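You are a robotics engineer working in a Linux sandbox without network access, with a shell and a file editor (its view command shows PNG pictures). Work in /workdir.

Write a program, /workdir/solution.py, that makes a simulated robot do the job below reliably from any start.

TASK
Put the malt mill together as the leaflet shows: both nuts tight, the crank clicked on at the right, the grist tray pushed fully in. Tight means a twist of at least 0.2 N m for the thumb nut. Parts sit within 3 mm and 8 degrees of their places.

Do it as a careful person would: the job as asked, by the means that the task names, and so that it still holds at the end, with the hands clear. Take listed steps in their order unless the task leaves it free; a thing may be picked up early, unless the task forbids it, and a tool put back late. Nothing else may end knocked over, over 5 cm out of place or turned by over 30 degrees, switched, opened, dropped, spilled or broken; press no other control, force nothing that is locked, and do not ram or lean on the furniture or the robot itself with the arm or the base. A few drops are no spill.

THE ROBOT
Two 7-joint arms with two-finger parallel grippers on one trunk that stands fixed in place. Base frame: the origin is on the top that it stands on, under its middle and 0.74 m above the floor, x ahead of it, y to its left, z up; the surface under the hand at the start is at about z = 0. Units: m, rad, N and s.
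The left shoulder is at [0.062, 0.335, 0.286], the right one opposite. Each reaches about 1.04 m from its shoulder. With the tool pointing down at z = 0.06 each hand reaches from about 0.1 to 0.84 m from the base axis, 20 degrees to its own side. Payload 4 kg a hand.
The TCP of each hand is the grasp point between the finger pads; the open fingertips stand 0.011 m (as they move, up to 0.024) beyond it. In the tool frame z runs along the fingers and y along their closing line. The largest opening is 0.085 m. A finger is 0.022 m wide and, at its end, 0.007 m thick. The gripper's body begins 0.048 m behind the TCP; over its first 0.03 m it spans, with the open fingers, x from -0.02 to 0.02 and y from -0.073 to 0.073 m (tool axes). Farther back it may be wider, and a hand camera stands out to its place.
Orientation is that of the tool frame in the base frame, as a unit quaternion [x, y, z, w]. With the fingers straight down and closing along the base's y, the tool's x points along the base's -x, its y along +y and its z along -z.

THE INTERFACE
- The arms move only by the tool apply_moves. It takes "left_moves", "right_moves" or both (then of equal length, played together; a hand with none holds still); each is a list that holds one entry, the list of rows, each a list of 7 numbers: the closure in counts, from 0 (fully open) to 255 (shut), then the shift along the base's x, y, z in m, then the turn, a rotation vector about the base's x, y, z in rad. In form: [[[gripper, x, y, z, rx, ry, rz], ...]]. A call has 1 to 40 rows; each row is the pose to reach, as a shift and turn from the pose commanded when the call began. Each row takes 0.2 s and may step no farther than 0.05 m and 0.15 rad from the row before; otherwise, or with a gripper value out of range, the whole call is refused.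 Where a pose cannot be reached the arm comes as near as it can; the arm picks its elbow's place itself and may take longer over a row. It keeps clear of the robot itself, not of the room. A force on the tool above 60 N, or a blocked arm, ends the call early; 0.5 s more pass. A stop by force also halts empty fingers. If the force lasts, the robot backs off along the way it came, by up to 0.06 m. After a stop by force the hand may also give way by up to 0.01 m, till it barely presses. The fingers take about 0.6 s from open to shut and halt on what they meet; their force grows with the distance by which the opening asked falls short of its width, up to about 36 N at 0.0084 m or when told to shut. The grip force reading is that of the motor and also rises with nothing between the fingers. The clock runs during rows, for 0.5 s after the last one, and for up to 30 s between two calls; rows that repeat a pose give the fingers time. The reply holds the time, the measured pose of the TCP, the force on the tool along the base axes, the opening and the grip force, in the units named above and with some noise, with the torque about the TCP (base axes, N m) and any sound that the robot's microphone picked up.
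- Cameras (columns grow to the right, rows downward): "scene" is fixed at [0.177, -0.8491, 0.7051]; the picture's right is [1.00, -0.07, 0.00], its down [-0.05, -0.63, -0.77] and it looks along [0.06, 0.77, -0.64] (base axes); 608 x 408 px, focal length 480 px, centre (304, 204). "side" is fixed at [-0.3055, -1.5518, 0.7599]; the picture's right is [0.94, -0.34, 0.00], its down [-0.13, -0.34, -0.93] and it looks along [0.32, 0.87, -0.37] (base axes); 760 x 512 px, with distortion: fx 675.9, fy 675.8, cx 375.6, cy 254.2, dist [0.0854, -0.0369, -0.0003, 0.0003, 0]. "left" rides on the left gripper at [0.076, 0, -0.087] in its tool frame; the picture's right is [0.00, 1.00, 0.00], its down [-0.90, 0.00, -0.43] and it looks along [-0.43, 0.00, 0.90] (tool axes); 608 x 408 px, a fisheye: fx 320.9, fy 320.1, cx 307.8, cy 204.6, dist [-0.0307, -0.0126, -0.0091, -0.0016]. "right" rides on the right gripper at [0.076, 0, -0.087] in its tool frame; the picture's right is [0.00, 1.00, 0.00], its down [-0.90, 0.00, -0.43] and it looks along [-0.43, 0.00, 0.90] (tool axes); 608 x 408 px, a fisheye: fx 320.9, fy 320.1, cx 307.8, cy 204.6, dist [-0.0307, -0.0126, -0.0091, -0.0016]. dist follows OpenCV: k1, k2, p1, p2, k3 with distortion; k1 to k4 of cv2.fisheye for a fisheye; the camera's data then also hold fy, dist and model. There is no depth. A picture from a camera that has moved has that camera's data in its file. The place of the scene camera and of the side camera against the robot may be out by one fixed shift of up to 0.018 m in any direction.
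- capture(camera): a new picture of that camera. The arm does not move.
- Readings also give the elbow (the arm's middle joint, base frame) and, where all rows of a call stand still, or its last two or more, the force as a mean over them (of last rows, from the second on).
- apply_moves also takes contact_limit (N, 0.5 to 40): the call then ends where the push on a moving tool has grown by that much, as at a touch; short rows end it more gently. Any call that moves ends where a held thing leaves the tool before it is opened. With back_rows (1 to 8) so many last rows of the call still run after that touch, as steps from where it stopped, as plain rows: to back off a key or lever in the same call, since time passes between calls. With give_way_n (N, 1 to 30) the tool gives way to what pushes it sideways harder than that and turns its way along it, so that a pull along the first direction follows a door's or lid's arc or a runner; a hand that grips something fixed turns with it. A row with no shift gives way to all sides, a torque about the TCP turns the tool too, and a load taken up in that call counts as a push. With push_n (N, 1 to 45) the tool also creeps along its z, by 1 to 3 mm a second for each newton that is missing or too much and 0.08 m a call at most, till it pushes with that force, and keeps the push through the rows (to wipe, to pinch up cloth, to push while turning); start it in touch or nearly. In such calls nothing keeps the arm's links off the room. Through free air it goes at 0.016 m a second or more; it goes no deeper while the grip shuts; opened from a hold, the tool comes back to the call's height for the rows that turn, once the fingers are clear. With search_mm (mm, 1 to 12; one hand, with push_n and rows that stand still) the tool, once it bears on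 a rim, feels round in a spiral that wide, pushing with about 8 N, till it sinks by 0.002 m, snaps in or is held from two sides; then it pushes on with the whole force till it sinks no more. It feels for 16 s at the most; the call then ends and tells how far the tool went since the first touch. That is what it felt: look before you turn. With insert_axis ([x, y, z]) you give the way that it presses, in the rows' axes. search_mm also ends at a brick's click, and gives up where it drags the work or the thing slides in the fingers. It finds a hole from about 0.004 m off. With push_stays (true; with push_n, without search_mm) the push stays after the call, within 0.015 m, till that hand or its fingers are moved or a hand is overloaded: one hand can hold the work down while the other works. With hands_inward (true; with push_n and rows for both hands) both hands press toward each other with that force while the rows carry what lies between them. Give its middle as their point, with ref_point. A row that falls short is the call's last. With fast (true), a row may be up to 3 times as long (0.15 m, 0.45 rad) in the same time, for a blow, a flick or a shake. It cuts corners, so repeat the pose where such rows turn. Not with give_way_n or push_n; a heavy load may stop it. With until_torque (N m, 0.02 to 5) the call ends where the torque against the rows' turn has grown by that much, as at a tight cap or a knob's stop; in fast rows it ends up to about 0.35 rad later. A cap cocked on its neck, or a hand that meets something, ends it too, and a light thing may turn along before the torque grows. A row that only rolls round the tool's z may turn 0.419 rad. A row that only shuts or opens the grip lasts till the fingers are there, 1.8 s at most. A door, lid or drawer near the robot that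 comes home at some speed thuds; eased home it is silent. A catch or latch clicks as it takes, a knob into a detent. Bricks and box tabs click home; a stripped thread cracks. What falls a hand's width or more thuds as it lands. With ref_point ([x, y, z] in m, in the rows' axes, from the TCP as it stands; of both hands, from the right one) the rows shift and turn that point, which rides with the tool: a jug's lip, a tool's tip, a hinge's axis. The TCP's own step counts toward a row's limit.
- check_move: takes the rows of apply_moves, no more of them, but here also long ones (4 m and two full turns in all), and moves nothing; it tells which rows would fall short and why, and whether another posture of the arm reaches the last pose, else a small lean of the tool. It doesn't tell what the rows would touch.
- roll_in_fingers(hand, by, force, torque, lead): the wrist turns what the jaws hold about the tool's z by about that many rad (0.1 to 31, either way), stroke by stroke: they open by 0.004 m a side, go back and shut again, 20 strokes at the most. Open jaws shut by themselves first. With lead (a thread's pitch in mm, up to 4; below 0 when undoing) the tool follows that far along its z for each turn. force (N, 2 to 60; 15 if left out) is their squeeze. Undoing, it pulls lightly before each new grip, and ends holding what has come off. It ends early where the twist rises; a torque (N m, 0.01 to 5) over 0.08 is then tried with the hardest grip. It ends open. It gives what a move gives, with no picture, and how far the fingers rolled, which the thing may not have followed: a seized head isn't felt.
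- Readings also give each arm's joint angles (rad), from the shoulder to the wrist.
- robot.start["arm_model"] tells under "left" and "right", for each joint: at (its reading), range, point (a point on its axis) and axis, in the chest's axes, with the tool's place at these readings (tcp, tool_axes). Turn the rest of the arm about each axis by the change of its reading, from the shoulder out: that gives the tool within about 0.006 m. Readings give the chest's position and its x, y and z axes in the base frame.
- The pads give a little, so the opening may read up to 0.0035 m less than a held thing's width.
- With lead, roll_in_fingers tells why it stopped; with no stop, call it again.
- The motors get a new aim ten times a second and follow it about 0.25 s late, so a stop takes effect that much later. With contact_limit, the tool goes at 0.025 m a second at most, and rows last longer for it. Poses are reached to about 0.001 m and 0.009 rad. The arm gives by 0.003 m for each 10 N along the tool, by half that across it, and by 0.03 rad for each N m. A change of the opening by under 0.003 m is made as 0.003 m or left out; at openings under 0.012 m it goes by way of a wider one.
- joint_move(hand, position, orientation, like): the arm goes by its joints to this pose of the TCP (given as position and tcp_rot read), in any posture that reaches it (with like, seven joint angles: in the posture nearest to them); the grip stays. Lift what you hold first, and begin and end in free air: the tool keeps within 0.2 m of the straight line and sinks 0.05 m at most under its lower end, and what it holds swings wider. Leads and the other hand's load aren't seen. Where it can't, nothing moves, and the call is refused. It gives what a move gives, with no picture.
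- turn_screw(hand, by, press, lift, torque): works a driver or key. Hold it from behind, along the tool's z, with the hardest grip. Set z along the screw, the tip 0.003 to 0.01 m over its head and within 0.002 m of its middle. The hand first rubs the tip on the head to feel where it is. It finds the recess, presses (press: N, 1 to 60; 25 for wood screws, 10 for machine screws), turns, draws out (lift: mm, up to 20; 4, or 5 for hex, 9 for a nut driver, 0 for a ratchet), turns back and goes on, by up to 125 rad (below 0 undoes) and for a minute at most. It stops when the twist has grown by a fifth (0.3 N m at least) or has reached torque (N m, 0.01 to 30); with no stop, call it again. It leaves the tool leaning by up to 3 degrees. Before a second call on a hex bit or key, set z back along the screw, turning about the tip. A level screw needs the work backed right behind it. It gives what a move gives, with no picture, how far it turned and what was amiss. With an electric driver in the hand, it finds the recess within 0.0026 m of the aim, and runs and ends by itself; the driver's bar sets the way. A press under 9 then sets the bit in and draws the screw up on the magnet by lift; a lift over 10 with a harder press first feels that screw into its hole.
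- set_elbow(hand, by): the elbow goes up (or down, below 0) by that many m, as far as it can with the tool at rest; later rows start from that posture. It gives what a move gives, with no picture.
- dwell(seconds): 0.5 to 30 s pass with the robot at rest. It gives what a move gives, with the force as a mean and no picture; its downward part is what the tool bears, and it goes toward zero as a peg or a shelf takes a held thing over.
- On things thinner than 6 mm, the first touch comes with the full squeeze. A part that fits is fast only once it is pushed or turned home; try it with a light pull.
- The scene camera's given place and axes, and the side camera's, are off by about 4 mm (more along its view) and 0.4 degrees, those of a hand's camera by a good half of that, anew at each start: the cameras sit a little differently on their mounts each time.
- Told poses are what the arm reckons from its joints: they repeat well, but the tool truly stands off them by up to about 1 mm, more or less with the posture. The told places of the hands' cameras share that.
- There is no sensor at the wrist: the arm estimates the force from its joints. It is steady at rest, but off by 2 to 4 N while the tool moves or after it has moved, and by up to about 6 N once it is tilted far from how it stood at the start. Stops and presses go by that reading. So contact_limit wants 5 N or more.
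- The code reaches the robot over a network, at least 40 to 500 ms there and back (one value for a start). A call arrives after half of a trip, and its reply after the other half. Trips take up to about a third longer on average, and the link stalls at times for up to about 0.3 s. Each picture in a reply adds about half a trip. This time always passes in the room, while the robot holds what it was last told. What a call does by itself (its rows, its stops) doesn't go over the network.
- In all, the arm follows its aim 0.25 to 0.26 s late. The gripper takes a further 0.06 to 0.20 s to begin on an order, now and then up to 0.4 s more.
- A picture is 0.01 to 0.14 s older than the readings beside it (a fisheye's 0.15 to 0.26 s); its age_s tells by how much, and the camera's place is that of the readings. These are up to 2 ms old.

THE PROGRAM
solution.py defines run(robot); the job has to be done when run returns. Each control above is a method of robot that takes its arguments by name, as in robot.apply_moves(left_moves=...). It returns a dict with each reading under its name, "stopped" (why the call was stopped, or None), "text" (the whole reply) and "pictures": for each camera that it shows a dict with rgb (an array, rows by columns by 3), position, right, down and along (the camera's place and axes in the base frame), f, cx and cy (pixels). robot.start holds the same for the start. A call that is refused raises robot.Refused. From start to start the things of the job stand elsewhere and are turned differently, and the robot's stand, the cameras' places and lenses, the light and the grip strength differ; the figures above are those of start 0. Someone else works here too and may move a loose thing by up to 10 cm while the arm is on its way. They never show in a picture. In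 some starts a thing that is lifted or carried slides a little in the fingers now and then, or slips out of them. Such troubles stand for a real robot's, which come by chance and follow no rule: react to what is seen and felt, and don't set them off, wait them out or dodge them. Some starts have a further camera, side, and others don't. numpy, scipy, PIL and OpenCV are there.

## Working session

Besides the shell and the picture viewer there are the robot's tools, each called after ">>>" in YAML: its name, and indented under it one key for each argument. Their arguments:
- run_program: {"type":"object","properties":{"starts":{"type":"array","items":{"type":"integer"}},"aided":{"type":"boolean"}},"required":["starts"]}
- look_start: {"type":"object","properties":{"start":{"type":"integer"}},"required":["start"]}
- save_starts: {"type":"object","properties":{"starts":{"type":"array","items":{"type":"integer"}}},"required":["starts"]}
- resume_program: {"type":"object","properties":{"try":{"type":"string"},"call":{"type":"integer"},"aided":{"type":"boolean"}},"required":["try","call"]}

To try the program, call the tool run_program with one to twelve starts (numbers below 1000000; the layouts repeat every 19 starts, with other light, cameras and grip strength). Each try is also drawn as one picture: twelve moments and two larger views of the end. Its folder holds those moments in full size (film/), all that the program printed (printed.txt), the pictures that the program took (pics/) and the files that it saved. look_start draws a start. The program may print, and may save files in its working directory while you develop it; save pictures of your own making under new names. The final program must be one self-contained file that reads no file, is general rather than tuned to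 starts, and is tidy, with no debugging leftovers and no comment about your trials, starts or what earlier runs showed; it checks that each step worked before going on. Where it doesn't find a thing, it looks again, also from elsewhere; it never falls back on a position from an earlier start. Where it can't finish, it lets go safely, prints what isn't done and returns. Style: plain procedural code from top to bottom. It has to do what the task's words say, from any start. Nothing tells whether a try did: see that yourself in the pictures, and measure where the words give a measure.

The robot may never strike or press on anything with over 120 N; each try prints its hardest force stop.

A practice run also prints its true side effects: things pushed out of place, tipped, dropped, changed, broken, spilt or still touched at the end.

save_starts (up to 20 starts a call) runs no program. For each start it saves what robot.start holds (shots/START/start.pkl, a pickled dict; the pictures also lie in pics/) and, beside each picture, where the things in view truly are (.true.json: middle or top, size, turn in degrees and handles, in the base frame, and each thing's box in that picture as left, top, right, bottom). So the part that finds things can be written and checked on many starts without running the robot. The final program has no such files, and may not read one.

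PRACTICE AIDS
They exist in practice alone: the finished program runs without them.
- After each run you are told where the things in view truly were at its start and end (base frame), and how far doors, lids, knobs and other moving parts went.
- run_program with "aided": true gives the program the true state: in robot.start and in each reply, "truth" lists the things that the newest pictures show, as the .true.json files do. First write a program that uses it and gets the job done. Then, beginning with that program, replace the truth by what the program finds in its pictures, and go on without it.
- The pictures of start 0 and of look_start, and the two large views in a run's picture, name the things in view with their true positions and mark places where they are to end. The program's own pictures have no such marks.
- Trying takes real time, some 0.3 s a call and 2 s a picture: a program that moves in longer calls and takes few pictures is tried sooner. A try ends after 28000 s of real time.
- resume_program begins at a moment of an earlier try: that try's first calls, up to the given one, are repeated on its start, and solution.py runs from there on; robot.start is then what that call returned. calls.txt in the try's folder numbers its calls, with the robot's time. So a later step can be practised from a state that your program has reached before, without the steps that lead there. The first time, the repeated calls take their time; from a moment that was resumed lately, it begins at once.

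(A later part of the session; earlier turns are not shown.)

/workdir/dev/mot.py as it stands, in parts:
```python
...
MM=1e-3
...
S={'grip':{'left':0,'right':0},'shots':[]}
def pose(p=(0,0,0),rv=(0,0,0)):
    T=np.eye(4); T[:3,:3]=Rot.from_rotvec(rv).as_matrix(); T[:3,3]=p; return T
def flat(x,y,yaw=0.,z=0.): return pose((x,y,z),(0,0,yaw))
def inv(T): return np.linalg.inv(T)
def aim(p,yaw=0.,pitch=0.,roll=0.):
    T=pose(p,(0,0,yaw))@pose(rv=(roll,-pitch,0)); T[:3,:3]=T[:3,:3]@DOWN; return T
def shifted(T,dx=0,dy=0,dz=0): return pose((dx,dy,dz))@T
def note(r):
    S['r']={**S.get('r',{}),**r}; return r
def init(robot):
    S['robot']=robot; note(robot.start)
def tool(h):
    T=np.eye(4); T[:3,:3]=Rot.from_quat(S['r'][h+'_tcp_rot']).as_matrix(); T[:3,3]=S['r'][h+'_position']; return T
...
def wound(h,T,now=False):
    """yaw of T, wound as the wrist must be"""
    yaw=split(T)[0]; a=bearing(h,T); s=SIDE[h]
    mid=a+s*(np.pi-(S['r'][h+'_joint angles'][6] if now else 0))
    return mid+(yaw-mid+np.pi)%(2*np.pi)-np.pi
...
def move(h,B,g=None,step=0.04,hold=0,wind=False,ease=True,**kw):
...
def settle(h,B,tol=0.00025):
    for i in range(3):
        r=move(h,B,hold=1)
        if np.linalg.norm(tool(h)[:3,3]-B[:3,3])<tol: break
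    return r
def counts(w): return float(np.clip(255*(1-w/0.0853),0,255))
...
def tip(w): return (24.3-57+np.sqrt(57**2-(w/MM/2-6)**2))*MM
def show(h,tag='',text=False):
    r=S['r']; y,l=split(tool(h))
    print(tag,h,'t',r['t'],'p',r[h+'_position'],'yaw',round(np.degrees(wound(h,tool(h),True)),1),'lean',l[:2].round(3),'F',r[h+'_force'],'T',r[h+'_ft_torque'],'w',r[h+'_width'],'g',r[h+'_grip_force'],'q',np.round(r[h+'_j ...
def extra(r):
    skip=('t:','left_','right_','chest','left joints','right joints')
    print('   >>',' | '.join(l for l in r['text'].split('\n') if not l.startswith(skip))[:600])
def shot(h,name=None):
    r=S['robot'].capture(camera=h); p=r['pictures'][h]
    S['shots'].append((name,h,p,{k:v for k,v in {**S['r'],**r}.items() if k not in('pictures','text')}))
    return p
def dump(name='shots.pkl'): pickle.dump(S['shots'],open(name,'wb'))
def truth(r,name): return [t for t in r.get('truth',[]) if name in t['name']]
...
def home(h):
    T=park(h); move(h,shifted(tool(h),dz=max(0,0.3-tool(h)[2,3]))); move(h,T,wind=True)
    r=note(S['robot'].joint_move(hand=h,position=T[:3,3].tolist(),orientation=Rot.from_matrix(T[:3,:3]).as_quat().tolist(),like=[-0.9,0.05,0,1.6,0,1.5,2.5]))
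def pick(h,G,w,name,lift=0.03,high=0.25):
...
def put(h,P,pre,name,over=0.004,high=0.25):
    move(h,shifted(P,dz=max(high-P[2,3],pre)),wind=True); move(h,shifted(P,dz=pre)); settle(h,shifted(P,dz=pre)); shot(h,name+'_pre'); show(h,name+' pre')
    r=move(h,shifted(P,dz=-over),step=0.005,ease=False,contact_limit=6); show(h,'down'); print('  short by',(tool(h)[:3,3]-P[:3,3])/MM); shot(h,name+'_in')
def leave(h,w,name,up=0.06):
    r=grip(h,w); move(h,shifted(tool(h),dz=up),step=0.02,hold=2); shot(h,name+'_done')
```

>>> resume_program:
  try: "005_start10"
  call: 26
  aided: true

```text
start 10: the program ran to its end; ended at 166 s after 74 calls; force stops 1, the hardest at 73 N; side effects: none; picture: runs/006_start10/film.png
truly, at the start (base frame, m): fluted roller middle [0.396, -0.341, 0.023], turned 180.0 degrees; crush plate middle [0.215, -0.21, 0.032], turned -90.0 degrees; bearing cap middle [0.234, 0.322, 0.006], turned -8.0 degrees; bearing cap middle [0.284, -0.031, 0.006], turned 163.0 degrees; hopper middle [0.362, 0.167, 0.042], turned -106.0 degrees; finger guard middle [0.187, 0.09, 0.014], turned -93.0 degrees; grist tray middle [0.525, -0.379, 0.02], turned 172.0 degrees; thumb nut middle [0.403, 0.023, 0.007], turned 149.0 degrees; thumb nut middle [0.207, -0.079, 0.007], turned -155.0 degrees; crank middle [0.286, -0.314, 0.011], turned -39.0 degrees; leaflet middle [0.563, -0.045, 0.133], turned -95.0 degrees; drilled pipe middle [0.342, -0.544, 0.017], turned -90.0 degrees
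truly, at the end (base frame, m): fluted roller middle [0.347, -0.09, 0.092], turned 180.0 degrees; crush plate middle [0.368, -0.08, 0.096], turned -90.0 degrees; bearing cap middle [0.347, -0.04, 0.104], turned -90.0 degrees; bearing cap middle [0.278, -0.049, 0.006], turned 162.0 degrees; hopper middle [0.362, 0.167, 0.042], turned -106.0 degrees; finger guard middle [0.187, 0.09, 0.014], turned -93.0 degrees; grist tray middle [0.525, -0.379, 0.02], turned 172.0 degrees; thumb nut middle [0.403, 0.023, 0.007], turned 149.0 degrees; thumb nut middle [0.207, -0.079, 0.007], turned -155.0 degrees; crank middle [0.286, -0.314, 0.011], turned -39.0 degrees; leaflet middle [0.563, -0.045, 0.133], turned -95.0 degrees
 -0.92  1.51  0.72  1.15  1.65] stop stopped in row 10 (left hand): the force on the tool changed by as much as was asked; the commanded pose now lies on the row's line, as far along as the tool got
  short by [0.3   0.    0.246]
cap1 at left t 99.3 p [0.2879, -0.0354, 0.0359] yaw 163.5 lean [-0.039 -0.043] F [0.4, 4.5, 27.3] T [-1.07, -2.0, 0.26] w 0.0804 g 0.0 q [ 0.88  0.68 -0.2   1.96  0.31  0.48 -1.02] stop None
gripped left t 101.0 p [0.2877, -0.035, 0.0362] yaw 163.3 lean [-0.036 -0.041] F [-0.2, 5.0, 30.6] T [-1.08, -1.87, 0.43] w 0.0 g 26.3 q [ 0.88  0.68 -0.2   1.96  0.31  0.49 -1.01] stop None
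lift left t 102.9 p [0.2822, -0.0298, 0.0429] yaw 163.1 lean [0.02  0.025] F [0.6, 1.3, 17.2] T [-0.49, -1.17, 0.17] w 0.0 g 26.2 q [ 0.83  0.69 -0.26  1.89  0.26  0.63 -0.96] stop None
cap1 pre left t 113.9 p [0.3456, -0.1203, 0.1541] yaw 89.8 lean [0.001 0.004] F [0.7, -1.1, 2.1] T [0.21, 0.13, 0.03] w 0.0 g 25.8 q [ 0.68  0.75 -0.59  1.4   0.43  1.13  0.25] stop None
down left t 116.4 p [0.3467, -0.1197, 0.1306] yaw 89.8 lean [-0.006 -0.003] F [-0.2, 1.8, 0.7] T [-0.27, 0.2, 0.02] w 0.0 g 25.9 q [ 0.68  0.77 -0.57  1.44  0.45  1.06  0.23] stop stopped in row 7 (left hand): the force on the tool changed by as much as was asked; the commanded pose now lies on the row's line, as far along as the tool got
  short by [ 0.4    0.7   12.075]
cap2 at right t 145.9 p [0.234, 0.3226, 0.0202] yaw -7.9 lean [-0.002  0.006] F [-1.1, 0.1, 0.5] T [0.09, -0.33, 0.2] w 0.0801 g 0.0 q [ 1.09  1.26 -0.74  0.79  0.73  1.28  1.4 ] stop None
gripped right t 147.7 p [0.234, 0.3226, 0.0204] yaw -7.9 lean [0.    0.006] F [-0.7, -0.2, 0.7] T [0.14, -0.3, 0.14] w 0.0621 g 34.6 q [ 1.09  1.26 -0.74  0.79  0.73  1.27  1.4 ] stop None
lift right t 149.9 p [0.2343, 0.3219, 0.0499] yaw -7.9 lean [0.    0.006] F [-1.0, 0.5, -1.5] T [0.01, -0.41, -0.01] w 0.0621 g 34.6 q [ 1.09  1.23 -0.74  0.78  0.71  1.32  1.41] stop None
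cap2 pre right t 158.9 p [0.3463, -0.0403, 0.1534] yaw -90.2 lean [0.001 0.004] F [0.1, -0.2, -1.5] T [0.05, -0.27, 0.12] w 0.0621 g 34.7 q [ 0.36  0.5  -0.6   1.85  0.35  0.9   0.44] stop None
down right t 161.9 p [0.3463, -0.0399, 0.1187] yaw -90.2 lean [-0.007  0.001] F [-1.2, 0.7, 1.0] T [0.21, -0.35, 0.23] w 0.0621 g 34.7 q [ 0.39  0.56 -0.58  1.89  0.42  0.82  0.38] stop stopped in row 8 (right hand): the force on the tool changed by as much as was asked; the commanded pose now lies on the row's line, as far along as the tool got
  short by [0.    0.5   0.175]
```

```bash
cd /workdir; grep -n "" runs/006_start10/calls.txt | sed -n 44,56p | tr '\n' ';'; head -c 2500 runs/006_start10/printed.txt | cut -c1-250
```

```text
44:44 76.5 s apply_moves;45:45 76.8 s capture;46:46 80.0 s apply_moves;47:47 80.2 s capture;48:48 81.7 s apply_moves;49:49 83.8 s apply_moves;50:50 84.0 s capture;51:51 85.2 s apply_moves;52:52 88.4 s apply_moves;53:53 91.3 s apply_moves;54:54 93.8 s apply_moves;55:55 94.0 s capture;56:56 96.0 s apply_moves;plate at left t 65.4 p [0.215, -0.2095, 0.0689] yaw -0.1 lean [0.004 0.002] F [0.4, 0.0, -0.2] T [0.01, 0.15, 0.18] w 0.0604 g 0.0 q [ 0.88  1.01 -0.84  1.36  0.78  1.11  1.32] stop None
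gripped left t 67.2 p [0.2145, -0.2092, 0.0689] yaw -0.1 lean [0.004 0.002] F [-0.4, 0.1, 0.2] T [-0.11, 0.01, 0.07] w 0.0399 g 34.6 q [ 0.88  1.01 -0.84  1.36  0.78  1.11  1.32] stop None
lift left t 69.4 p [0.2153, -0.2094, 0.0986] yaw -0.1 lean [-0.006  0.002] F [2.0, 0.1, -0.9] T [-0.04, 0.25, 0.08] w 0.0399 g 34.4 q [ 0.87  0.96 -0.86  1.35  0.74  1.16  1.34] stop None
plate pre left t 76.5 p [0.3675, -0.0805, 0.1775] yaw 0.0 lean [ 0.    -0.002] F [0.7, -1.2, -1.7] T [0.13, 0.18, 0.14] w 0.0399 g 35.3 q [ 0.41  0.8  -0.97  1.44  0.67  1.25  1.69] stop None
down left t 80.0 p [0.3676, -0.0804, 0.1328] yaw 0.0 lean [ 0.    -0.002] F [0.1, -0.7, 0.4] T [0.12, 0.04, 0.18] w 0.0399 g 34.7 q [ 0.43  0.85 -0.92  1.51  0.72  1.15  1.65] stop stopped in row 10 (left hand): the force on the tool changed by as mu
  short by [0.3   0.    0.246]
cap1 at left t 99.3 p [0.2879, -0.0354, 0.0359] yaw 163.5 lean [-0.039 -0.043] F [0.4, 4.5, 27.3] T [-1.07, -2.0, 0.26] w 0.0804 g 0.0 q [ 0.88  0.68 -0.2   1.96  0.31  0.48 -1.02] stop None
gripped left t 101.0 p [0.2877, -0.035, 0.0362] yaw 163.3 lean [-0.036 -0.041] F [-0.2, 5.0, 30.6] T [-1.08, -1.87, 0.43] w 0.0 g 26.3 q [ 0.88  0.68 -0.2   1.96  0.31  0.49 -1.01] stop None
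lift left t 102.9 p [0.2822, -0.0298, 0.0429] yaw 163.1 lean [0.02  0.025] F [0.6, 1.3, 17.2] T [-0.49, -1.17, 0.17] w 0.0 g 26.2 q [ 0.83  0.69 -0.26  1.89  0.26  0.63 -0.96] stop None
cap1 pre left t 113.9 p [0.3456, -0.1203, 0.1541] yaw 89.8 lean [0.001 0.004] F [0.7, -1.1, 2.1] T [0.21, 0.13, 0.03] w 0.0 g 25.8 q [ 0.68  0.75 -0.59  1.4   0.43  1.13  0.25] stop None
down left t 116.4 p [0.3467, -0.1197, 0.1306] yaw 89.8 lean [-0.006 -0.003] F [-0.2, 1.8, 0.7] T [-0.27, 0.2, 0.02] w 0.0 g 25.9 q [ 0.68  0.77 -0.57  1.44  0.45  1.06  0.23] stop stopped in row 7 (left hand): the force on the tool changed by as much
  short by [ 0.4    0.7   12.075]
cap2 at right t 145.9 p [0.234, 0.3226, 0.0202] yaw -7.9 lean [-0.002  0.006] F [-1.1, 0.1, 0.5] T [0.09, -0.33, 0.2] w 0.0801 g 0.0 q [ 1.09  1.26 -0.74  0.79  0.73  1.28  1.4 ] stop None
gripped right t 147.7 p [0.234, 0.3226, 0.0204] yaw
```

```bash
cd /workdir; cat > solution.py <<'E'
exec(open('/workdir/dev/mot.py').read())
def run(robot):
    init(robot); D=np.radians
    F=flat(0.3463,-0.0804)
    h='left'
    z=0.002+tip(0.062)
    pick(h,aim((0.284,-0.031,z),D(-17)),0.078,'cap1')
    put(h,F@aim((0,-0.04,0.098+z),D(90)),0.035,'cap1'); leave(h,0.072,'cap1')
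    home(h); h='right'
    pick(h,aim((0.234,0.322,z),D(-8)),0.08,'cap2',high=0.2)
    put(h,F@aim((0,0.04,0.098+z),D(-90)),0.035,'cap2',high=0.2); leave(h,0.072,'cap2')
    z=0.003+tip(0.025)
    pick(h,aim((0.403,0.023,z),D(-90)),0.045,'nut1')
    put(h,F@aim((-0.021,0.04,0.110+z),D(0)),0.024,'nut1')
    for i in range(6):
        r=note(robot.roll_in_fingers(hand=h,by=31,force=15,torque=0.25,lead=1.0)); show(h,'roll'); extra(r); print({k:v for k,v in r.items() if not k.startswith(('left','right','chest','text','truth'))})
        r=robot.capture(camera='scene'); print([t for t in truth(r,'nut')])
        if i==1: break
    dump()
E
```

```text
(no output)
```

>>> resume_program:
  try: "006_start10"
  call: 50
  aided: true

```text
start 10: the program ran to its end; ended at 321 s after 72 calls; force stops 2, the hardest at 69 N; side effects: none; picture: runs/007_start10/film.png
truly, at the start (base frame, m): fluted roller middle [0.396, -0.341, 0.023], turned 180.0 degrees; crush plate middle [0.215, -0.21, 0.032], turned -90.0 degrees; bearing cap middle [0.234, 0.322, 0.006], turned -8.0 degrees; bearing cap middle [0.284, -0.031, 0.006], turned 163.0 degrees; hopper middle [0.362, 0.167, 0.042], turned -106.0 degrees; finger guard middle [0.187, 0.09, 0.014], turned -93.0 degrees; grist tray middle [0.525, -0.379, 0.02], turned 172.0 degrees; thumb nut middle [0.403, 0.023, 0.007], turned 149.0 degrees; thumb nut middle [0.207, -0.079, 0.007], turned -155.0 degrees; crank middle [0.286, -0.314, 0.011], turned -39.0 degrees; leaflet middle [0.563, -0.045, 0.133], turned -95.0 degrees; drilled pipe middle [0.342, -0.544, 0.017], turned -90.0 degrees
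truly, at the end (base frame, m): fluted roller middle [0.347, -0.09, 0.092], turned 180.0 degrees; crush plate middle [0.368, -0.08, 0.096], turned -90.0 degrees; bearing cap middle [0.347, -0.04, 0.104], turned -90.0 degrees; bearing cap middle [0.284, -0.031, 0.006], turned 163.0 degrees; hopper middle [0.362, 0.167, 0.042], turned -106.0 degrees; finger guard middle [0.187, 0.09, 0.014], turned -93.0 degrees; grist tray middle [0.525, -0.379, 0.02], turned 172.0 degrees; thumb nut middle [0.326, -0.04, 0.118], turned -109.0 degrees; thumb nut middle [0.207, -0.079, 0.007], turned -155.0 degrees; crank middle [0.286, -0.314, 0.011], turned -39.0 degrees; leaflet middle [0.563, -0.045, 0.133], turned -95.0 degrees
 176.3 p [0.4036, 0.023, 0.0272] yaw -90.1 lean [ 0.004 -0.001] F [-0.8, 0.0, 1.0] T [0.08, -0.15, 0.08] w 0.0444 g 0.0 q [ 0.52  0.84 -0.45  1.68  0.51  0.73  0.35] stop None
gripped right t 177.6 p [0.403, 0.023, 0.0264] yaw -90.2 lean [-0.004 -0.001] F [-1.0, -0.1, 0.7] T [0.16, -0.22, 0.12] w 0.0248 g 34.8 q [ 0.52  0.85 -0.45  1.68  0.51  0.74  0.35] stop None
lift right t 179.8 p [0.4035, 0.023, 0.0577] yaw -90.2 lean [ 0.004 -0.001] F [-0.8, 0.9, -0.6] T [-0.13, -0.3, 0.01] w 0.0248 g 34.4 q [ 0.5   0.79 -0.48  1.66  0.48  0.8   0.38] stop None
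nut1 pre right t 191.0 p [0.325, -0.0402, 0.1607] yaw -0.2 lean [0.006 0.006] F [-0.6, -0.2, 0.1] T [0.14, -0.28, 0.16] w 0.0248 g 35.1 q [ 0.14  0.6  -1.01  1.88  0.59  1.    1.73] stop None
down right t 193.3 p [0.3262, -0.0405, 0.1428] yaw 0.2 lean [ 0.002 -0.006] F [1.2, 0.1, 1.3] T [0.21, 0.02, 0.21] w 0.0248 g 35.0 q [ 0.17  0.62 -0.98  1.92  0.64  0.95  1.7 ] stop stopped in row 6 (right hand): the force on the tool changed by as much as was asked; the commanded pose now lies on the row's line, as far along as the tool got
  short by [ 0.9    -0.1     5.8718]
roll right t 258.8 p [0.3256, -0.0404, 0.1403] yaw -310.1 lean [-0.007  0.006] F [-1.0, 0.6, -0.4] T [0.01, -0.32, 0.23] w 0.0381 g 0.2 q [ 1.2   0.45  0.51  1.94 -0.29  0.83 -2.81] stop None
   >> stops so far: 2, the hardest at 69 N | fingers rolled: 17.977 | strokes: 6
{'stopped': None, 't': 258.8, 'stops so far': '2, the hardest at 69 N', 'fingers rolled': 17.977, 'strokes': 6, 'pictures': {}}
[{'name': 'thumb nut', 'centre': [0.326, -0.04, 0.121], 'size': [0.025, 0.025, 0.014], 'yaw': -70.0, 'tilt': 0, 'foot_top_z': [0.114, 0.128]}, {'name': 'thumb nut', 'centre': [0.207, -0.079, 0.007], 'size': [0.025, 0.025, 0.014], 'yaw': -155.0, 'tilt': 0, 'foot_top_z': [0.0, 0.014]}]
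roll right t 320.1 p [0.326, -0.0401, 0.1388] yaw -349.6 lean [0.007 0.011] F [-1.0, 0.3, 1.8] T [0.13, -0.41, 0.06] w 0.0381 g 0.1 q [ 1.58  0.64  1.15  1.96 -0.71  1.02 -3.05] stop None
   >> stops so far: 2, the hardest at 69 N | fingers rolled: 13.265 | strokes: 5
{'stopped': None, 't': 320.1, 'stops so far': '2, the hardest at 69 N', 'fingers rolled': 13.265, 'strokes': 5, 'pictures': {}}
[{'name': 'thumb nut', 'centre': [0.326, -0.04, 0.118], 'size': [0.025, 0.025, 0.014], 'yaw': -109.0, 'tilt': 0, 'foot_top_z': [0.111, 0.125]}, {'name': 'thumb nut', 'centre': [0.207, -0.079, 0.007], 'size': [0.025, 0.025, 0.014], 'yaw': -155.0, 'tilt': 0, 'foot_top_z': [0.0, 0.014]}]
```

```bash
cd /workdir; head -c 3300 runs/007_start10/printed.txt | cut -c1-260; grep -c "" runs/007_start10/calls.txt; ls runs/007_start10 runs/007_start10/film
```

```text
cap1 at left t 95.4 p [0.2897, -0.0349, 0.0421] yaw -16.7 lean [-0.037 -0.059] F [0.3, 0.2, 2.6] T [0.15, 0.09, -0.13] w 0.0784 g 0.0 q [ 0.5   0.83 -0.82  1.95  0.98  0.75  1.52] stop stopped in row 2 (left hand): the force on the tool passed its limit at 69 
gripped left t 97.1 p [0.2899, -0.0346, 0.0418] yaw -16.6 lean [-0.032 -0.054] F [1.5, -2.1, 1.4] T [0.33, 0.3, 0.13] w 0.0 g 25.7 q [ 0.49  0.84 -0.82  1.94  0.97  0.76  1.54] stop None
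lift left t 98.6 p [0.2835, -0.0312, 0.0503] yaw -17.2 lean [0.003 0.004] F [0.9, 0.7, 0.3] T [-0.15, 0.27, 0.06] w 0.0 g 25.4 q [ 0.46  0.86 -0.88  1.89  0.88  0.84  1.64] stop None
cap1 pre left t 107.8 p [0.3464, -0.1206, 0.1535] yaw 90.0 lean [-0.006 -0.003] F [-2.4, 0.6, -1.5] T [-0.14, -0.25, 0.17] w 0.0 g 25.6 q [ 0.7   0.74 -0.55  1.41  0.4   1.11  0.26] stop None
down left t 110.7 p [0.3461, -0.1201, 0.1215] yaw 90.0 lean [ 0.003 -0.003] F [0.3, -2.5, 0.5] T [0.29, 0.07, 0.07] w 0.0 g 25.6 q [ 0.71  0.78 -0.53  1.44  0.43  1.04  0.24] stop stopped in row 8 (left hand): the force on the tool changed by as much as was as
  short by [-0.2    0.3    2.975]
cap2 at right t 144.1 p [0.2347, 0.3221, 0.02] yaw -8.0 lean [0. 0.] F [0.1, 0.5, 0.5] T [-0.01, -0.27, 0.21] w 0.0801 g 0.0 q [ 1.09  1.26 -0.74  0.79  0.73  1.28  1.39] stop None
gripped right t 145.9 p [0.2344, 0.322, 0.0209] yaw -8.0 lean [0.006 0.002] F [-0.5, -0.2, 2.8] T [-0.06, -0.25, 0.1] w 0.0621 g 35.2 q [ 1.08  1.26 -0.74  0.81  0.73  1.26  1.39] stop None
lift right t 148.0 p [0.2342, 0.3219, 0.0497] yaw -8.0 lean [-0.002  0.   ] F [-1.6, -0.8, -1.4] T [0.29, -0.32, -0.11] w 0.0621 g 34.4 q [ 1.09  1.23 -0.74  0.77  0.72  1.33  1.4 ] stop None
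cap2 pre right t 158.2 p [0.3464, -0.0402, 0.1534] yaw -90.2 lean [-0.  0.] F [-0.3, 0.1, -1.1] T [0.04, -0.26, 0.11] w 0.0621 g 34.9 q [ 0.36  0.5  -0.61  1.86  0.36  0.9   0.44] stop None
down right t 161.0 p [0.3463, -0.0409, 0.1195] yaw -90.2 lean [-0.001 -0.001] F [0.0, -0.1, 1.3] T [0.14, -0.22, 0.19] w 0.0621 g 35.2 q [ 0.39  0.55 -0.57  1.9   0.41  0.8   0.39] stop stopped in row 8 (right hand): the force on the tool changed by as much as
  short by [ 0.    -0.5    0.975]
nut1 at right t 176.3 p [0.4036, 0.023, 0.0272] yaw -90.1 lean [ 0.004 -0.001] F [-0.8, 0.0, 1.0] T [0.08, -0.15, 0.08] w 0.0444 g 0.0 q [ 0.52  0.84 -0.45  1.68  0.51  0.73  0.35] stop None
gripped right t 177.6 p [0.403, 0.023, 0.0264] yaw -90.2 lean [-0.004 -0.001] F [-1.0, -0.1, 0.7] T [0.16, -0.22, 0.12] w 0.0248 g 34.8 q [ 0.52  0.85 -0.45  1.68  0.51  0.74  0.35] stop None
lift right t 179.8 p [0.4035, 0.023, 0.0577] yaw -90.2 lean [ 0.004 -0.001] F [-0.8, 0.9, -0.6] T [-0.13, -0.3, 0.01] w 0.0248 g 34.4 q [ 0.5   0.79 -0.48  1.66  0.48  0.8   0.38] stop None
nut1 pre right t 191.0 p [0.325, -0.0402, 0.1607] yaw -0.2 lean [0.006 0.006] F [-0.6, -0.2, 0.1] T [0.14, -0.28, 0.16] w 0.0248 g 35.1 q [ 0.14  0.6  -1.01  1.88  0.59  1.    1.73] stop None
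down right t 193.3 p [0.3262, -0.0405, 0.1428] yaw 0.2 lean [ 0.002 -0.006] F [1.2, 0.1, 1.3] T [0.21, 0.02, 0.21] w 0
122
runs/007_start10:
calls.txt
film
film.png
pics
printed.txt
shots.pkl
solution.py

runs/007_start10/film:
00_42s.png
01_58s.png
02_75s.png
03_87s.png
04_99s.png
05_111s.png
06_134s.png
07_150s.png
08_168s.png
09_188s.png
10_320s.png
11_321s.png
```

View /workdir/runs/007_start10/film.png

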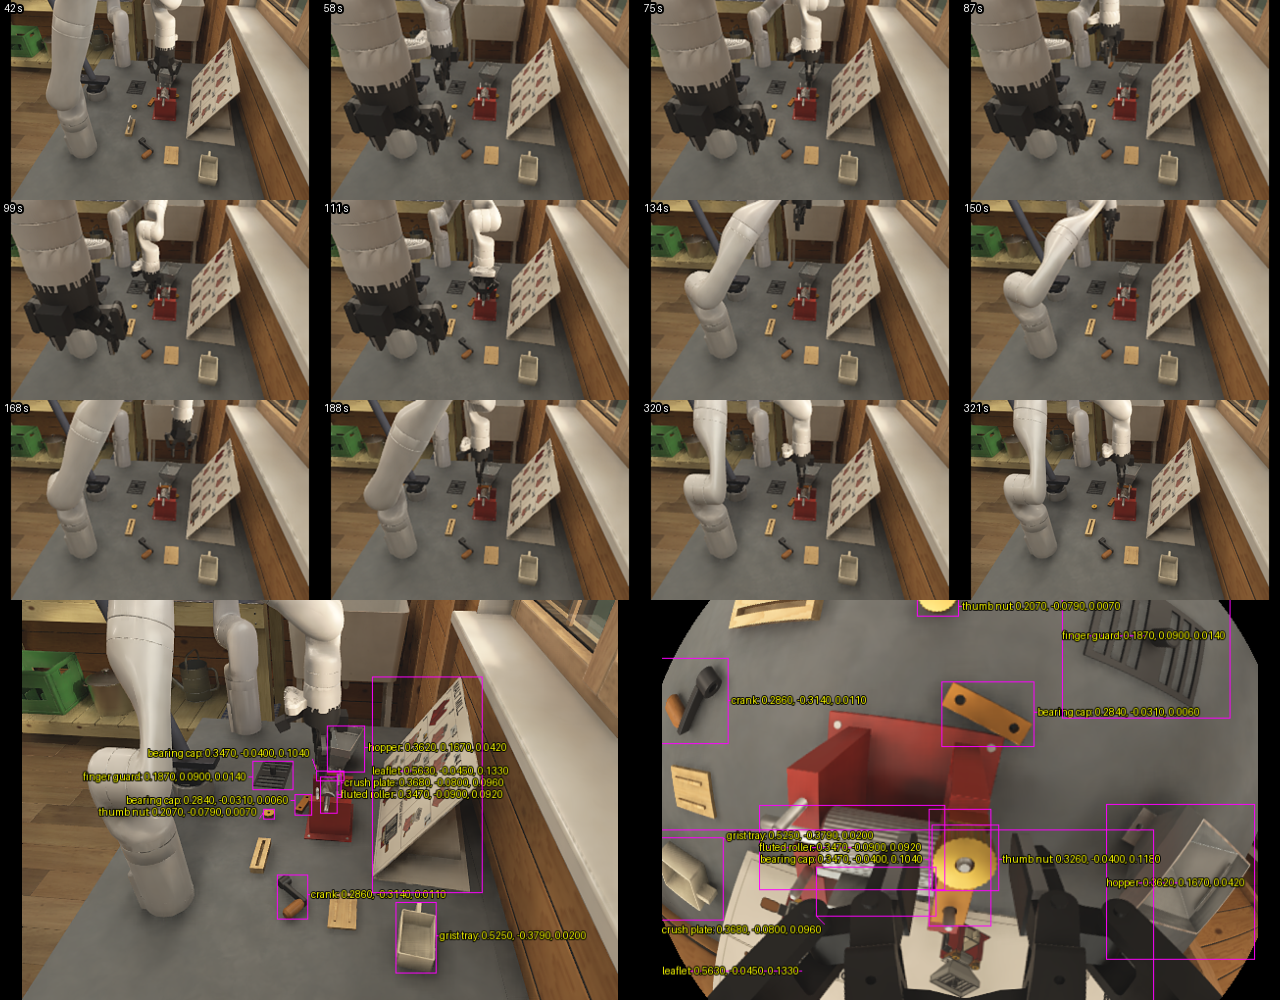

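```bash
cd /workdir; cat >> dev/mot.py <<'E'
def brief(h,tag=''):
    r=S['r']; print(tag,'t',r['t'],'p',r[h+'_position'],'yaw',round(np.degrees(wound(h,tool(h),True))),'F',r[h+'_force'],'T',r[h+'_ft_torque'],'w',r[h+'_width'],'q',np.round(r[h+'_joint angles'],1),'stop',(r['stopped'] or '')[:90])
show=lambda h,tag='':brief(h,tag)
def other(r): return {k:v for k,v in r.items() if not k.startswith(('left','right','chest','text','truth','pictures','stops so','t','stopped')) or k.startswith(('tw','to','the'))}
def where(name):
    r=S['robot'].capture(camera='scene'); print('   truth',[(t['centre'],t['yaw'],t['tilt'],t['foot_top_z']) for t in truth(r,name)])
E
cat > solution.py <<'E'
exec(open('/workdir/dev/mot.py').read())
def run(robot):
    init(robot); D=np.radians
    F=flat(0.3463,-0.0804); h='right'; S['grip'][h]=counts(0.038)
    print(robot.start['text'][:0])
    for i in range(3):
        r=note(robot.roll_in_fingers(hand=h,by=31,force=15,torque=0.25,lead=1.0)); show(h,'roll'); print(other(r)); where('nut')
        if r['stopped']: print(r['text']); break
    move(h,shifted(tool(h),dz=0.06)); home(h)
    h='left'
    z=0.0045+tip(0.062)
    G=aim((0.284,-0.031,0.0055),D(-17),0.35)@pose((0,0,-tip(0.062)))
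    G=shifted(G,*(np.array([np.cos(D(-17)),np.sin(D(-17))])*0.002))
    pick(h,G,0.076,'cap1')
    rel=inv(flat(0.284,-0.031,D(-17)))@G
    put(h,F@flat(0,-0.04,D(90),0.098)@rel,0.035,'cap1'); leave(h,0.072,'cap1')
    z=0.003+tip(0.025)
    pick(h,aim((0.207,-0.079,z),D(0)),0.045,'nut2')
    put(h,F@aim((-0.021,-0.04,0.110+z),D(0)),0.024,'nut2')
    for i in range(4):
        r=note(robot.roll_in_fingers(hand=h,by=31,force=15,torque=0.25,lead=1.0)); show(h,'roll'); print(other(r)); where('nut')
        if r['stopped']: print(r['text']); break
    S['grip'][h]=counts(0.038)
    move(h,shifted(tool(h),dz=0.06)); home(h)
    dump()
E
```

```text
(no output)
```

>>> resume_program:
  try: "007_start10"
  call: 121
  aided: true

```text
start 10: the program ran to its end; ended at 647 s after 59 calls; force stops 2, the hardest at 69 N; side effects: none; picture: runs/008_start10/film.png
truly, at the start (base frame, m): fluted roller middle [0.396, -0.341, 0.023], turned 180.0 degrees; crush plate middle [0.215, -0.21, 0.032], turned -90.0 degrees; bearing cap middle [0.234, 0.322, 0.006], turned -8.0 degrees; bearing cap middle [0.284, -0.031, 0.006], turned 163.0 degrees; hopper middle [0.362, 0.167, 0.042], turned -106.0 degrees; finger guard middle [0.187, 0.09, 0.014], turned -93.0 degrees; grist tray middle [0.525, -0.379, 0.02], turned 172.0 degrees; thumb nut middle [0.403, 0.023, 0.007], turned 149.0 degrees; thumb nut middle [0.207, -0.079, 0.007], turned -155.0 degrees; crank middle [0.286, -0.314, 0.011], turned -39.0 degrees; leaflet middle [0.563, -0.045, 0.133], turned -95.0 degrees; drilled pipe middle [0.342, -0.544, 0.017], turned -90.0 degrees
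truly, at the end (base frame, m): fluted roller middle [0.347, -0.09, 0.092], turned 180.0 degrees; crush plate middle [0.368, -0.08, 0.096], turned -90.0 degrees; bearing cap middle [0.347, -0.04, 0.104], turned -90.0 degrees; bearing cap middle [0.347, -0.121, 0.104], turned -90.0 degrees; hopper middle [0.362, 0.167, 0.042], turned -106.0 degrees; finger guard middle [0.187, 0.09, 0.014], turned -93.0 degrees; grist tray middle [0.525, -0.379, 0.02], turned 172.0 degrees; thumb nut middle [0.326, -0.04, 0.117], turned -142.0 degrees; thumb nut middle [0.326, -0.12, 0.117], turned -175.0 degrees; crank middle [0.286, -0.314, 0.011], turned -39.0 degrees; stop end middle [0.22, -0.595, 0.019], turned -90.0 degrees; stop end middle [0.22, -0.645, 0.019], turned -90.0 degrees; stop end middle [0.22, -0.545, 0.019], turned -90.0 degrees; drilled pipe middle [0.342, -0.594, 0.017], turned -90.0 degrees; drilled pipe middle [0.342, -0.644, 0.017], turned -90.0 degrees; drilled pipe middle [0.342, -0.544, 0.017], turned -90.0 degrees
 0.0] T [0.04, 0.1, 0.01] w 0.0252 q [-1.5 -0.8 -2.4  1.9 -0.8  0.7  2.7] stop 
lift t 438.0 p [0.2071, -0.0787, 0.0578] yaw 0 F [-1.5, 2.1, -1.0] T [-0.18, -0.16, 0.02] w 0.0252 q [-1.5 -0.8 -2.4  1.9 -0.7  0.8  2.6] stop 
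nut2 pre t 448.5 p [0.3245, -0.1205, 0.1604] yaw 0 F [-1.3, 1.3, -2.0] T [-0.14, -0.01, 0.13] w 0.0252 q [-1.7 -0.8 -2.3  1.4 -0.6  1.2  2.6] stop 
down t 450.8 p [0.3255, -0.1201, 0.1422] yaw 0 F [3.4, -0.4, 0.0] T [0.01, 0.38, 0.1] w 0.0252 q [-1.7 -0.8 -2.3  1.5 -0.6  1.2  2.6] stop stopped in row 6 (left hand): the force on the tool changed by as much as was asked; the c
  short by [0.2    0.3    5.2718]
roll t 523.1 p [0.3262, -0.1203, 0.1408] yaw -31 F [-0.3, 0.4, -3.1] T [-0.06, 0.01, 0.1] w 0.0381 q [-1.8 -0.7 -2.5  1.5 -0.5  1.1  3.1] stop 
{'fingers rolled': 16.232, 'strokes': 6}
   truth [([0.326, -0.04, 0.117], -142.0, 0, [0.11, 0.124]), ([0.326, -0.12, 0.121], -1.0, 0, [0.114, 0.128])]
roll t 595.4 p [0.3258, -0.1202, 0.1376] yaw -31 F [0.7, -0.7, 1.1] T [0.05, 0.13, 0.14] w 0.0381 q [-1.8 -0.7 -2.5  1.5 -0.5  1.1  3.1] stop 
{'fingers rolled': 15.708, 'strokes': 6}
   truth [([0.326, -0.04, 0.117], -142.0, 0, [0.11, 0.124]), ([0.326, -0.12, 0.118], 180.0, 0, [0.111, 0.125])]
roll t 635.5 p [0.3259, -0.1198, 0.1372] yaw 35 F [-0.2, -0.3, -0.7] T [-0.08, 0.02, 0.09] w 0.0381 q [-1.6 -0.9 -2.1  1.5 -0.8  1.2  2.1] stop the twist at the wrist rose to the torque asked for
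{'fingers rolled': 5.62, 'strokes': 4}
   truth [([0.326, -0.04, 0.117], -142.0, 0, [0.11, 0.124]), ([0.326, -0.12, 0.117], -175.0, 0, [0.11, 0.124])]
t: 635.5
left_position: [0.3259, -0.1198, 0.1372]
left_tcp_rot: [-0.304, 0.953, -0.003, 0.004]
left_force: [-0.2, -0.3, -0.7]
left_mean force: [-0.14, -0.56, -0.76]
left_ft_torque: [-0.08, 0.02, 0.09]
left_width: 0.0381
left_grip_force: 0.1
left_joint angles: [-1.606, -0.862, -2.124, 1.473, -0.754, 1.22, 2.103]
left_elbow: [0.056, 0.0072, 0.556]
right_position: [0.2504, -0.5998, 0.3799]
right_tcp_rot: [0.707, 0.708, -0.001, 0.003]
right_force: [0.5, 1.2, 1.4]
right_mean force: [0.54, 1.18, 1.47]
right_ft_torque: [-0.1, -0.09, 0.07]
right_width: 0.0381
right_grip_force: 0.0
right_joint angles: [-0.693, 0.028, 0.278, 1.597, -0.007, 1.511, 2.543]
right_elbow: [0.0671, -0.343, 0.706]
chest position: [-0.0002, 0.0001, 0.2859]
chest axes: [[1.0, 0.0, 0.0], [0.0, 1.0, 0.0], [0.0, 0.0, 1.0]]
stops so far: 2, the hardest at 69 N
fingers rolled: 5.62
strokes: 4
stopped: the twist at the wrist rose to the torque asked for
```

```bash
cd /workdir; grep -v "^left_\|^right_\|^chest" runs/008_start10/printed.txt | head -22 | cut -c1-260; grep -c "" runs/008_start10/calls.txt
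```

```text
roll t 369.6 p [0.3264, -0.0406, 0.1376] yaw -202 F [0.2, 0.5, 0.5] T [-0.05, -0.08, 0.11] w 0.0381 q [ 1.1  0.4  0.4  1.9 -0.2  0.8 -1. ] stop the twist at the wrist rose to the torque asked for
{'fingers rolled': 6.51, 'strokes': 5}
   truth [([0.326, -0.04, 0.117], -142.0, 0, [0.11, 0.124]), ([0.207, -0.079, 0.007], -155.0, 0, [0.0, 0.014])]
t: 369.6
stops so far: 2, the hardest at 69 N
fingers rolled: 6.51
strokes: 5
stopped: the twist at the wrist rose to the torque asked for
cap1 at t 397.1 p [0.2799, -0.03, 0.0227] yaw -17 F [0.1, -1.0, -0.4] T [0.27, 0.08, 0.12] w 0.0763 q [-1.6 -0.7 -2.7  2.2 -0.4  0.1  2.7] stop 
gripped t 398.9 p [0.2797, -0.0295, 0.0231] yaw -17 F [-0.6, -1.4, 0.1] T [0.31, 0.03, 0.26] w 0.0621 q [-1.6 -0.7 -2.7  2.2 -0.4  0.1  2.7] stop 
lift t 401.0 p [0.2802, -0.0293, 0.0529] yaw -17 F [-1.0, 0.5, -0.8] T [0.0, -0.07, 0.05] w 0.0621 q [-1.6 -0.6 -2.6  2.2 -0.4  0.2  2.7] stop 
cap1 pre t 414.3 p [0.3466, -0.1243, 0.1554] yaw 90 F [-0.4, -0.6, -4.5] T [0.29, -0.13, 0.1] w 0.0621 q [-1.7 -1.1 -2.   1.  -0.7  1.7  1. ] stop 
down t 416.7 p [0.3465, -0.1246, 0.1317] yaw 90 F [0.6, -0.6, -5.0] T [-0.21, 0.04, -0.06] w 0.0621 q [-1.7 -1.1 -2.   1.  -0.7  1.7  1. ] stop stopped in row 7 (left hand): the force on the tool changed by as much as was asked; the c
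  short by [ 0.2     0.1522 10.7981]
nut2 at t 434.5 p [0.207, -0.079, 0.0265] yaw 0 F [0.2, -0.2, -0.5] T [0.05, 0.09, 0.12] w 0.0444 q [-1.5 -0.8 -2.4  1.9 -0.8  0.7  2.7] stop 
gripped t 435.8 p [0.2063, -0.0791, 0.0263] yaw 0 F [0.6, -0.1, 0.0] T [0.04, 0.1, 0.01] w 0.0252 q [-1.5 -0.8 -2.4  1.9 -0.8  0.7  2.7] stop 
lift t 438.0 p [0.2071, -0.0787, 0.0578] yaw 0 F [-1.5, 2.1, -1.0] T [-0.18, -0.16, 0.02] w 0.0252 q [-1.5 -0.8 -2.4  1.9 -0.7  0.8  2.6] stop 
nut2 pre t 448.5 p [0.3245, -0.1205, 0.1604] yaw 0 F [-1.3, 1.3, -2.0] T [-0.14, -0.01, 0.13] w 0.0252 q [-1.7 -0.8 -2.3  1.4 -0.6  1.2  2.6] stop 
down t 450.8 p [0.3255, -0.1201, 0.1422] yaw 0 F [3.4, -0.4, 0.0] T [0.01, 0.38, 0.1] w 0.0252 q [-1.7 -0.8 -2.3  1.5 -0.6  1.2  2.6] stop stopped in row 6 (left hand): the force on the tool changed by as much as was asked; the c
  short by [0.2    0.3    5.2718]
roll t 523.1 p [0.3262, -0.1203, 0.1408] yaw -31 F [-0.3, 0.4, -3.1] T [-0.06, 0.01, 0.1] w 0.0381 q [-1.8 -0.7 -2.5  1.5 -0.5  1.1  3.1] stop 
180
```

```bash
cd /workdir; sed -i 's/contact_limit=6); show(h,.down.)/contact_limit=10); show(h,"down")/' dev/mot.py; cat > solution.py <<'E'
exec(open('/workdir/dev/mot.py').read())
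def run(robot):
    init(robot); D=np.radians
    F=flat(0.3463,-0.0804); h='left'
    rel=aim((-0.044,0,0.066+tip(0.002)),D(90))
    pick(h,flat(0.3615,0.1664,D(-15.75))@rel,0.03,'hopper',high=0.28)
    put(h,F@flat(0.021,0,0,0.110)@rel,0.022,'hopper',high=0.28); leave(h,0.02,'hopper'); where('hopper')
    home(h); h='right'
    rel=aim((0,0,0.012+tip(0.0156)),0)
    pick(h,flat(0.1864,0.0898,D(-3))@rel,0.04,'guard',high=0.28)
    put(h,F@flat(0.021,0,0,0.174)@rel,0.03,'guard',high=0.28); leave(h,0.03,'guard'); where('guard')
    h='right'
    rel=aim((0.060,-0.043,0.011),D(90),0.25)@pose((0,0,0.005-tip(0.0214)))
    move(h,aim((0.3,-0.2,0.3),D(-90)),wind=True)
    pick(h,flat(0.282,-0.2704,D(-39.2))@rel,0.045,'crank',high=0.2)
    P=F@flat(0,-0.0556,0,0.0915-0.011)@rel
    move(h,shifted(P,dy=-0.04,dz=0.1),wind=True); move(h,shifted(P,dy=-0.04)); move(h,shifted(P,dy=-0.025)); settle(h,shifted(P,dy=-0.025)); shot(h,'crank_pre'); show(h,'crank pre'); where('crank'); where('roller')
    for lim in (10,10):
        r=move(h,shifted(P,dy=0.012),step=0.004,ease=False,contact_limit=lim); show(h,'push'); print('  short by',(tool(h)[:3,3]-P[:3,3])/MM,other(r)); shot(h,'crank_in'); where('crank')
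    dump()
E
```

```text
(no output)
```

>>> resume_program:
  try: "008_start10"
  call: 180
  aided: true

```text
start 10: the program ran to its end; ended at 758 s after 81 calls; force stops 0; side effects: none; picture: runs/009_start10/film.png
truly, at the start (base frame, m): fluted roller middle [0.396, -0.341, 0.023], turned 180.0 degrees; crush plate middle [0.215, -0.21, 0.032], turned -90.0 degrees; bearing cap middle [0.234, 0.322, 0.006], turned -8.0 degrees; bearing cap middle [0.284, -0.031, 0.006], turned 163.0 degrees; hopper middle [0.362, 0.167, 0.042], turned -106.0 degrees; finger guard middle [0.187, 0.09, 0.014], turned -93.0 degrees; grist tray middle [0.525, -0.379, 0.02], turned 172.0 degrees; thumb nut middle [0.403, 0.023, 0.007], turned 149.0 degrees; thumb nut middle [0.207, -0.079, 0.007], turned -155.0 degrees; crank middle [0.286, -0.314, 0.011], turned -39.0 degrees; leaflet middle [0.563, -0.045, 0.133], turned -95.0 degrees; drilled pipe middle [0.342, -0.544, 0.017], turned -90.0 degrees
truly, at the end (base frame, m): fluted roller middle [0.347, -0.09, 0.092], turned 180.0 degrees; crush plate middle [0.368, -0.08, 0.096], turned -90.0 degrees; bearing cap middle [0.347, -0.04, 0.104], turned -90.0 degrees; bearing cap middle [0.347, -0.121, 0.104], turned -90.0 degrees; hopper middle [0.367, -0.08, 0.152], turned -90.0 degrees; finger guard middle [0.367, -0.081, 0.188], turned -90.0 degrees; grist tray middle [0.525, -0.379, 0.02], turned 172.0 degrees; thumb nut middle [0.326, -0.04, 0.117], turned -142.0 degrees; thumb nut middle [0.326, -0.12, 0.117], turned -177.0 degrees; crank middle [0.286, -0.314, 0.011], turned -39.0 degrees; leaflet middle [0.563, -0.045, 0.133], turned -95.0 degrees; drilled pipe middle [0.342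, -0.544, 0.017], turned -90.0 degrees; stop end middle [0.22, -0.545, 0.019], turned -90.0 degrees
 0.04] w 0.0027 q [ 0.5  0.6 -0.8  1.5  0.5  1.3  0.2] stop 
down t 671.0 p [0.3233, -0.0804, 0.1999] yaw 90 F [-0.2, 1.1, 0.7] T [-0.13, -0.03, 0.06] w 0.0027 q [ 0.5  0.7 -0.8  1.5  0.5  1.2  0.1] stop stopped in row 6 (left hand): the force on the tool changed by as much as was asked; the c
  short by [-0.      0.     -0.1803]
   truth [([0.367, -0.08, 0.152], -90.0, 0, [0.11, 0.194])]
guard at t 697.5 p [0.1873, 0.0898, 0.0361] yaw -3 F [-0.9, 1.0, 1.0] T [-0.08, -0.43, 0.13] w 0.0396 q [ 0.8  0.9 -0.8  1.9  0.8  0.8  1.1] stop 
gripped t 698.9 p [0.1873, 0.0898, 0.0362] yaw -3 F [-0.9, 0.9, 1.2] T [-0.06, -0.45, 0.13] w 0.016 q [ 0.8  0.9 -0.8  1.9  0.8  0.8  1.1] stop 
lift t 701.0 p [0.1862, 0.0897, 0.0657] yaw -3 F [-0.8, 0.3, -0.8] T [0.06, -0.3, -0.1] w 0.016 q [ 0.7  0.8 -0.8  1.8  0.8  0.9  1.1] stop 
guard pre t 711.0 p [0.3674, -0.0799, 0.2404] yaw 0 F [-1.0, 1.0, -0.5] T [0.01, -0.29, -0.07] w 0.016 q [-0.1  0.5 -1.2  1.7  0.5  1.2  1.9] stop 
down t 713.8 p [0.3673, -0.0809, 0.2106] yaw 0 F [-1.2, 1.0, 0.9] T [-0.11, -0.43, 0.35] w 0.016 q [-0.1  0.6 -1.2  1.8  0.6  1.2  1.9] stop stopped in row 7 (right hand): the force on the tool changed by as much as was asked; the 
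  short by [ 0.     -0.5     0.3284]
   truth [([0.367, -0.081, 0.188], -90.0, 0, [0.174, 0.202])]
crank at t 739.1 p [0.3035, -0.3475, 0.0833] yaw -309 F [-1.6, 1.0, 0.1] T [-0.2, -0.35, 0.17] w 0.0444 q [-2.6 -0.9 -1.5  2.5 -1.2  1.3 -0.3] stop 
gripped t 740.5 p [0.3034, -0.3472, 0.0833] yaw -309 F [-1.2, 0.8, 0.0] T [-0.17, -0.29, 0.18] w 0.0 q [-2.6 -0.9 -1.5  2.5 -1.2  1.3 -0.3] stop 
lift t 741.6 p [0.3037, -0.3476, 0.0803] yaw -309 F [-1.3, 1.6, 0.1] T [-0.21, -0.35, 0.22] w 0.0 q [-2.6 -0.9 -1.5  2.5 -1.2  1.3 -0.3] stop 
crank pre t 752.2 p [0.406, -0.2087, 0.1097] yaw -270 F [-0.5, 0.3, -0.2] T [0.05, -0.23, 0.08] w 0.0 q [-2.2 -1.  -1.6  2.1 -1.2  1.5 -0.5] stop 
   truth [([0.286, -0.314, 0.011], -39.0, 90, [0.0, 0.022])]
   truth [([0.347, -0.09, 0.092], 180.0, 90, [0.072, 0.112])]
push t 756.0 p [0.4062, -0.1714, 0.1104] yaw -270 F [-1.4, -1.1, 0.0] T [0.1, -0.56, -0.02] w 0.0 q [-2.1 -1.  -1.6  2.1 -1.2  1.5 -0.6] stop 
  short by [-0.1    12.3269  0.3881] {}
   truth [([0.286, -0.314, 0.011], -39.0, 90, [0.0, 0.022])]
push t 757.6 p [0.4062, -0.1715, 0.1104] yaw -270 F [-1.0, -1.6, 0.4] T [0.12, -0.53, 0.06] w 0.0 q [-2.1 -1.  -1.6  2.1 -1.2  1.5 -0.6] stop 
  short by [-0.1    12.2269  0.3881] {}
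   truth [([0.286, -0.314, 0.011], -39.0, 90, [0.0, 0.022])]
```

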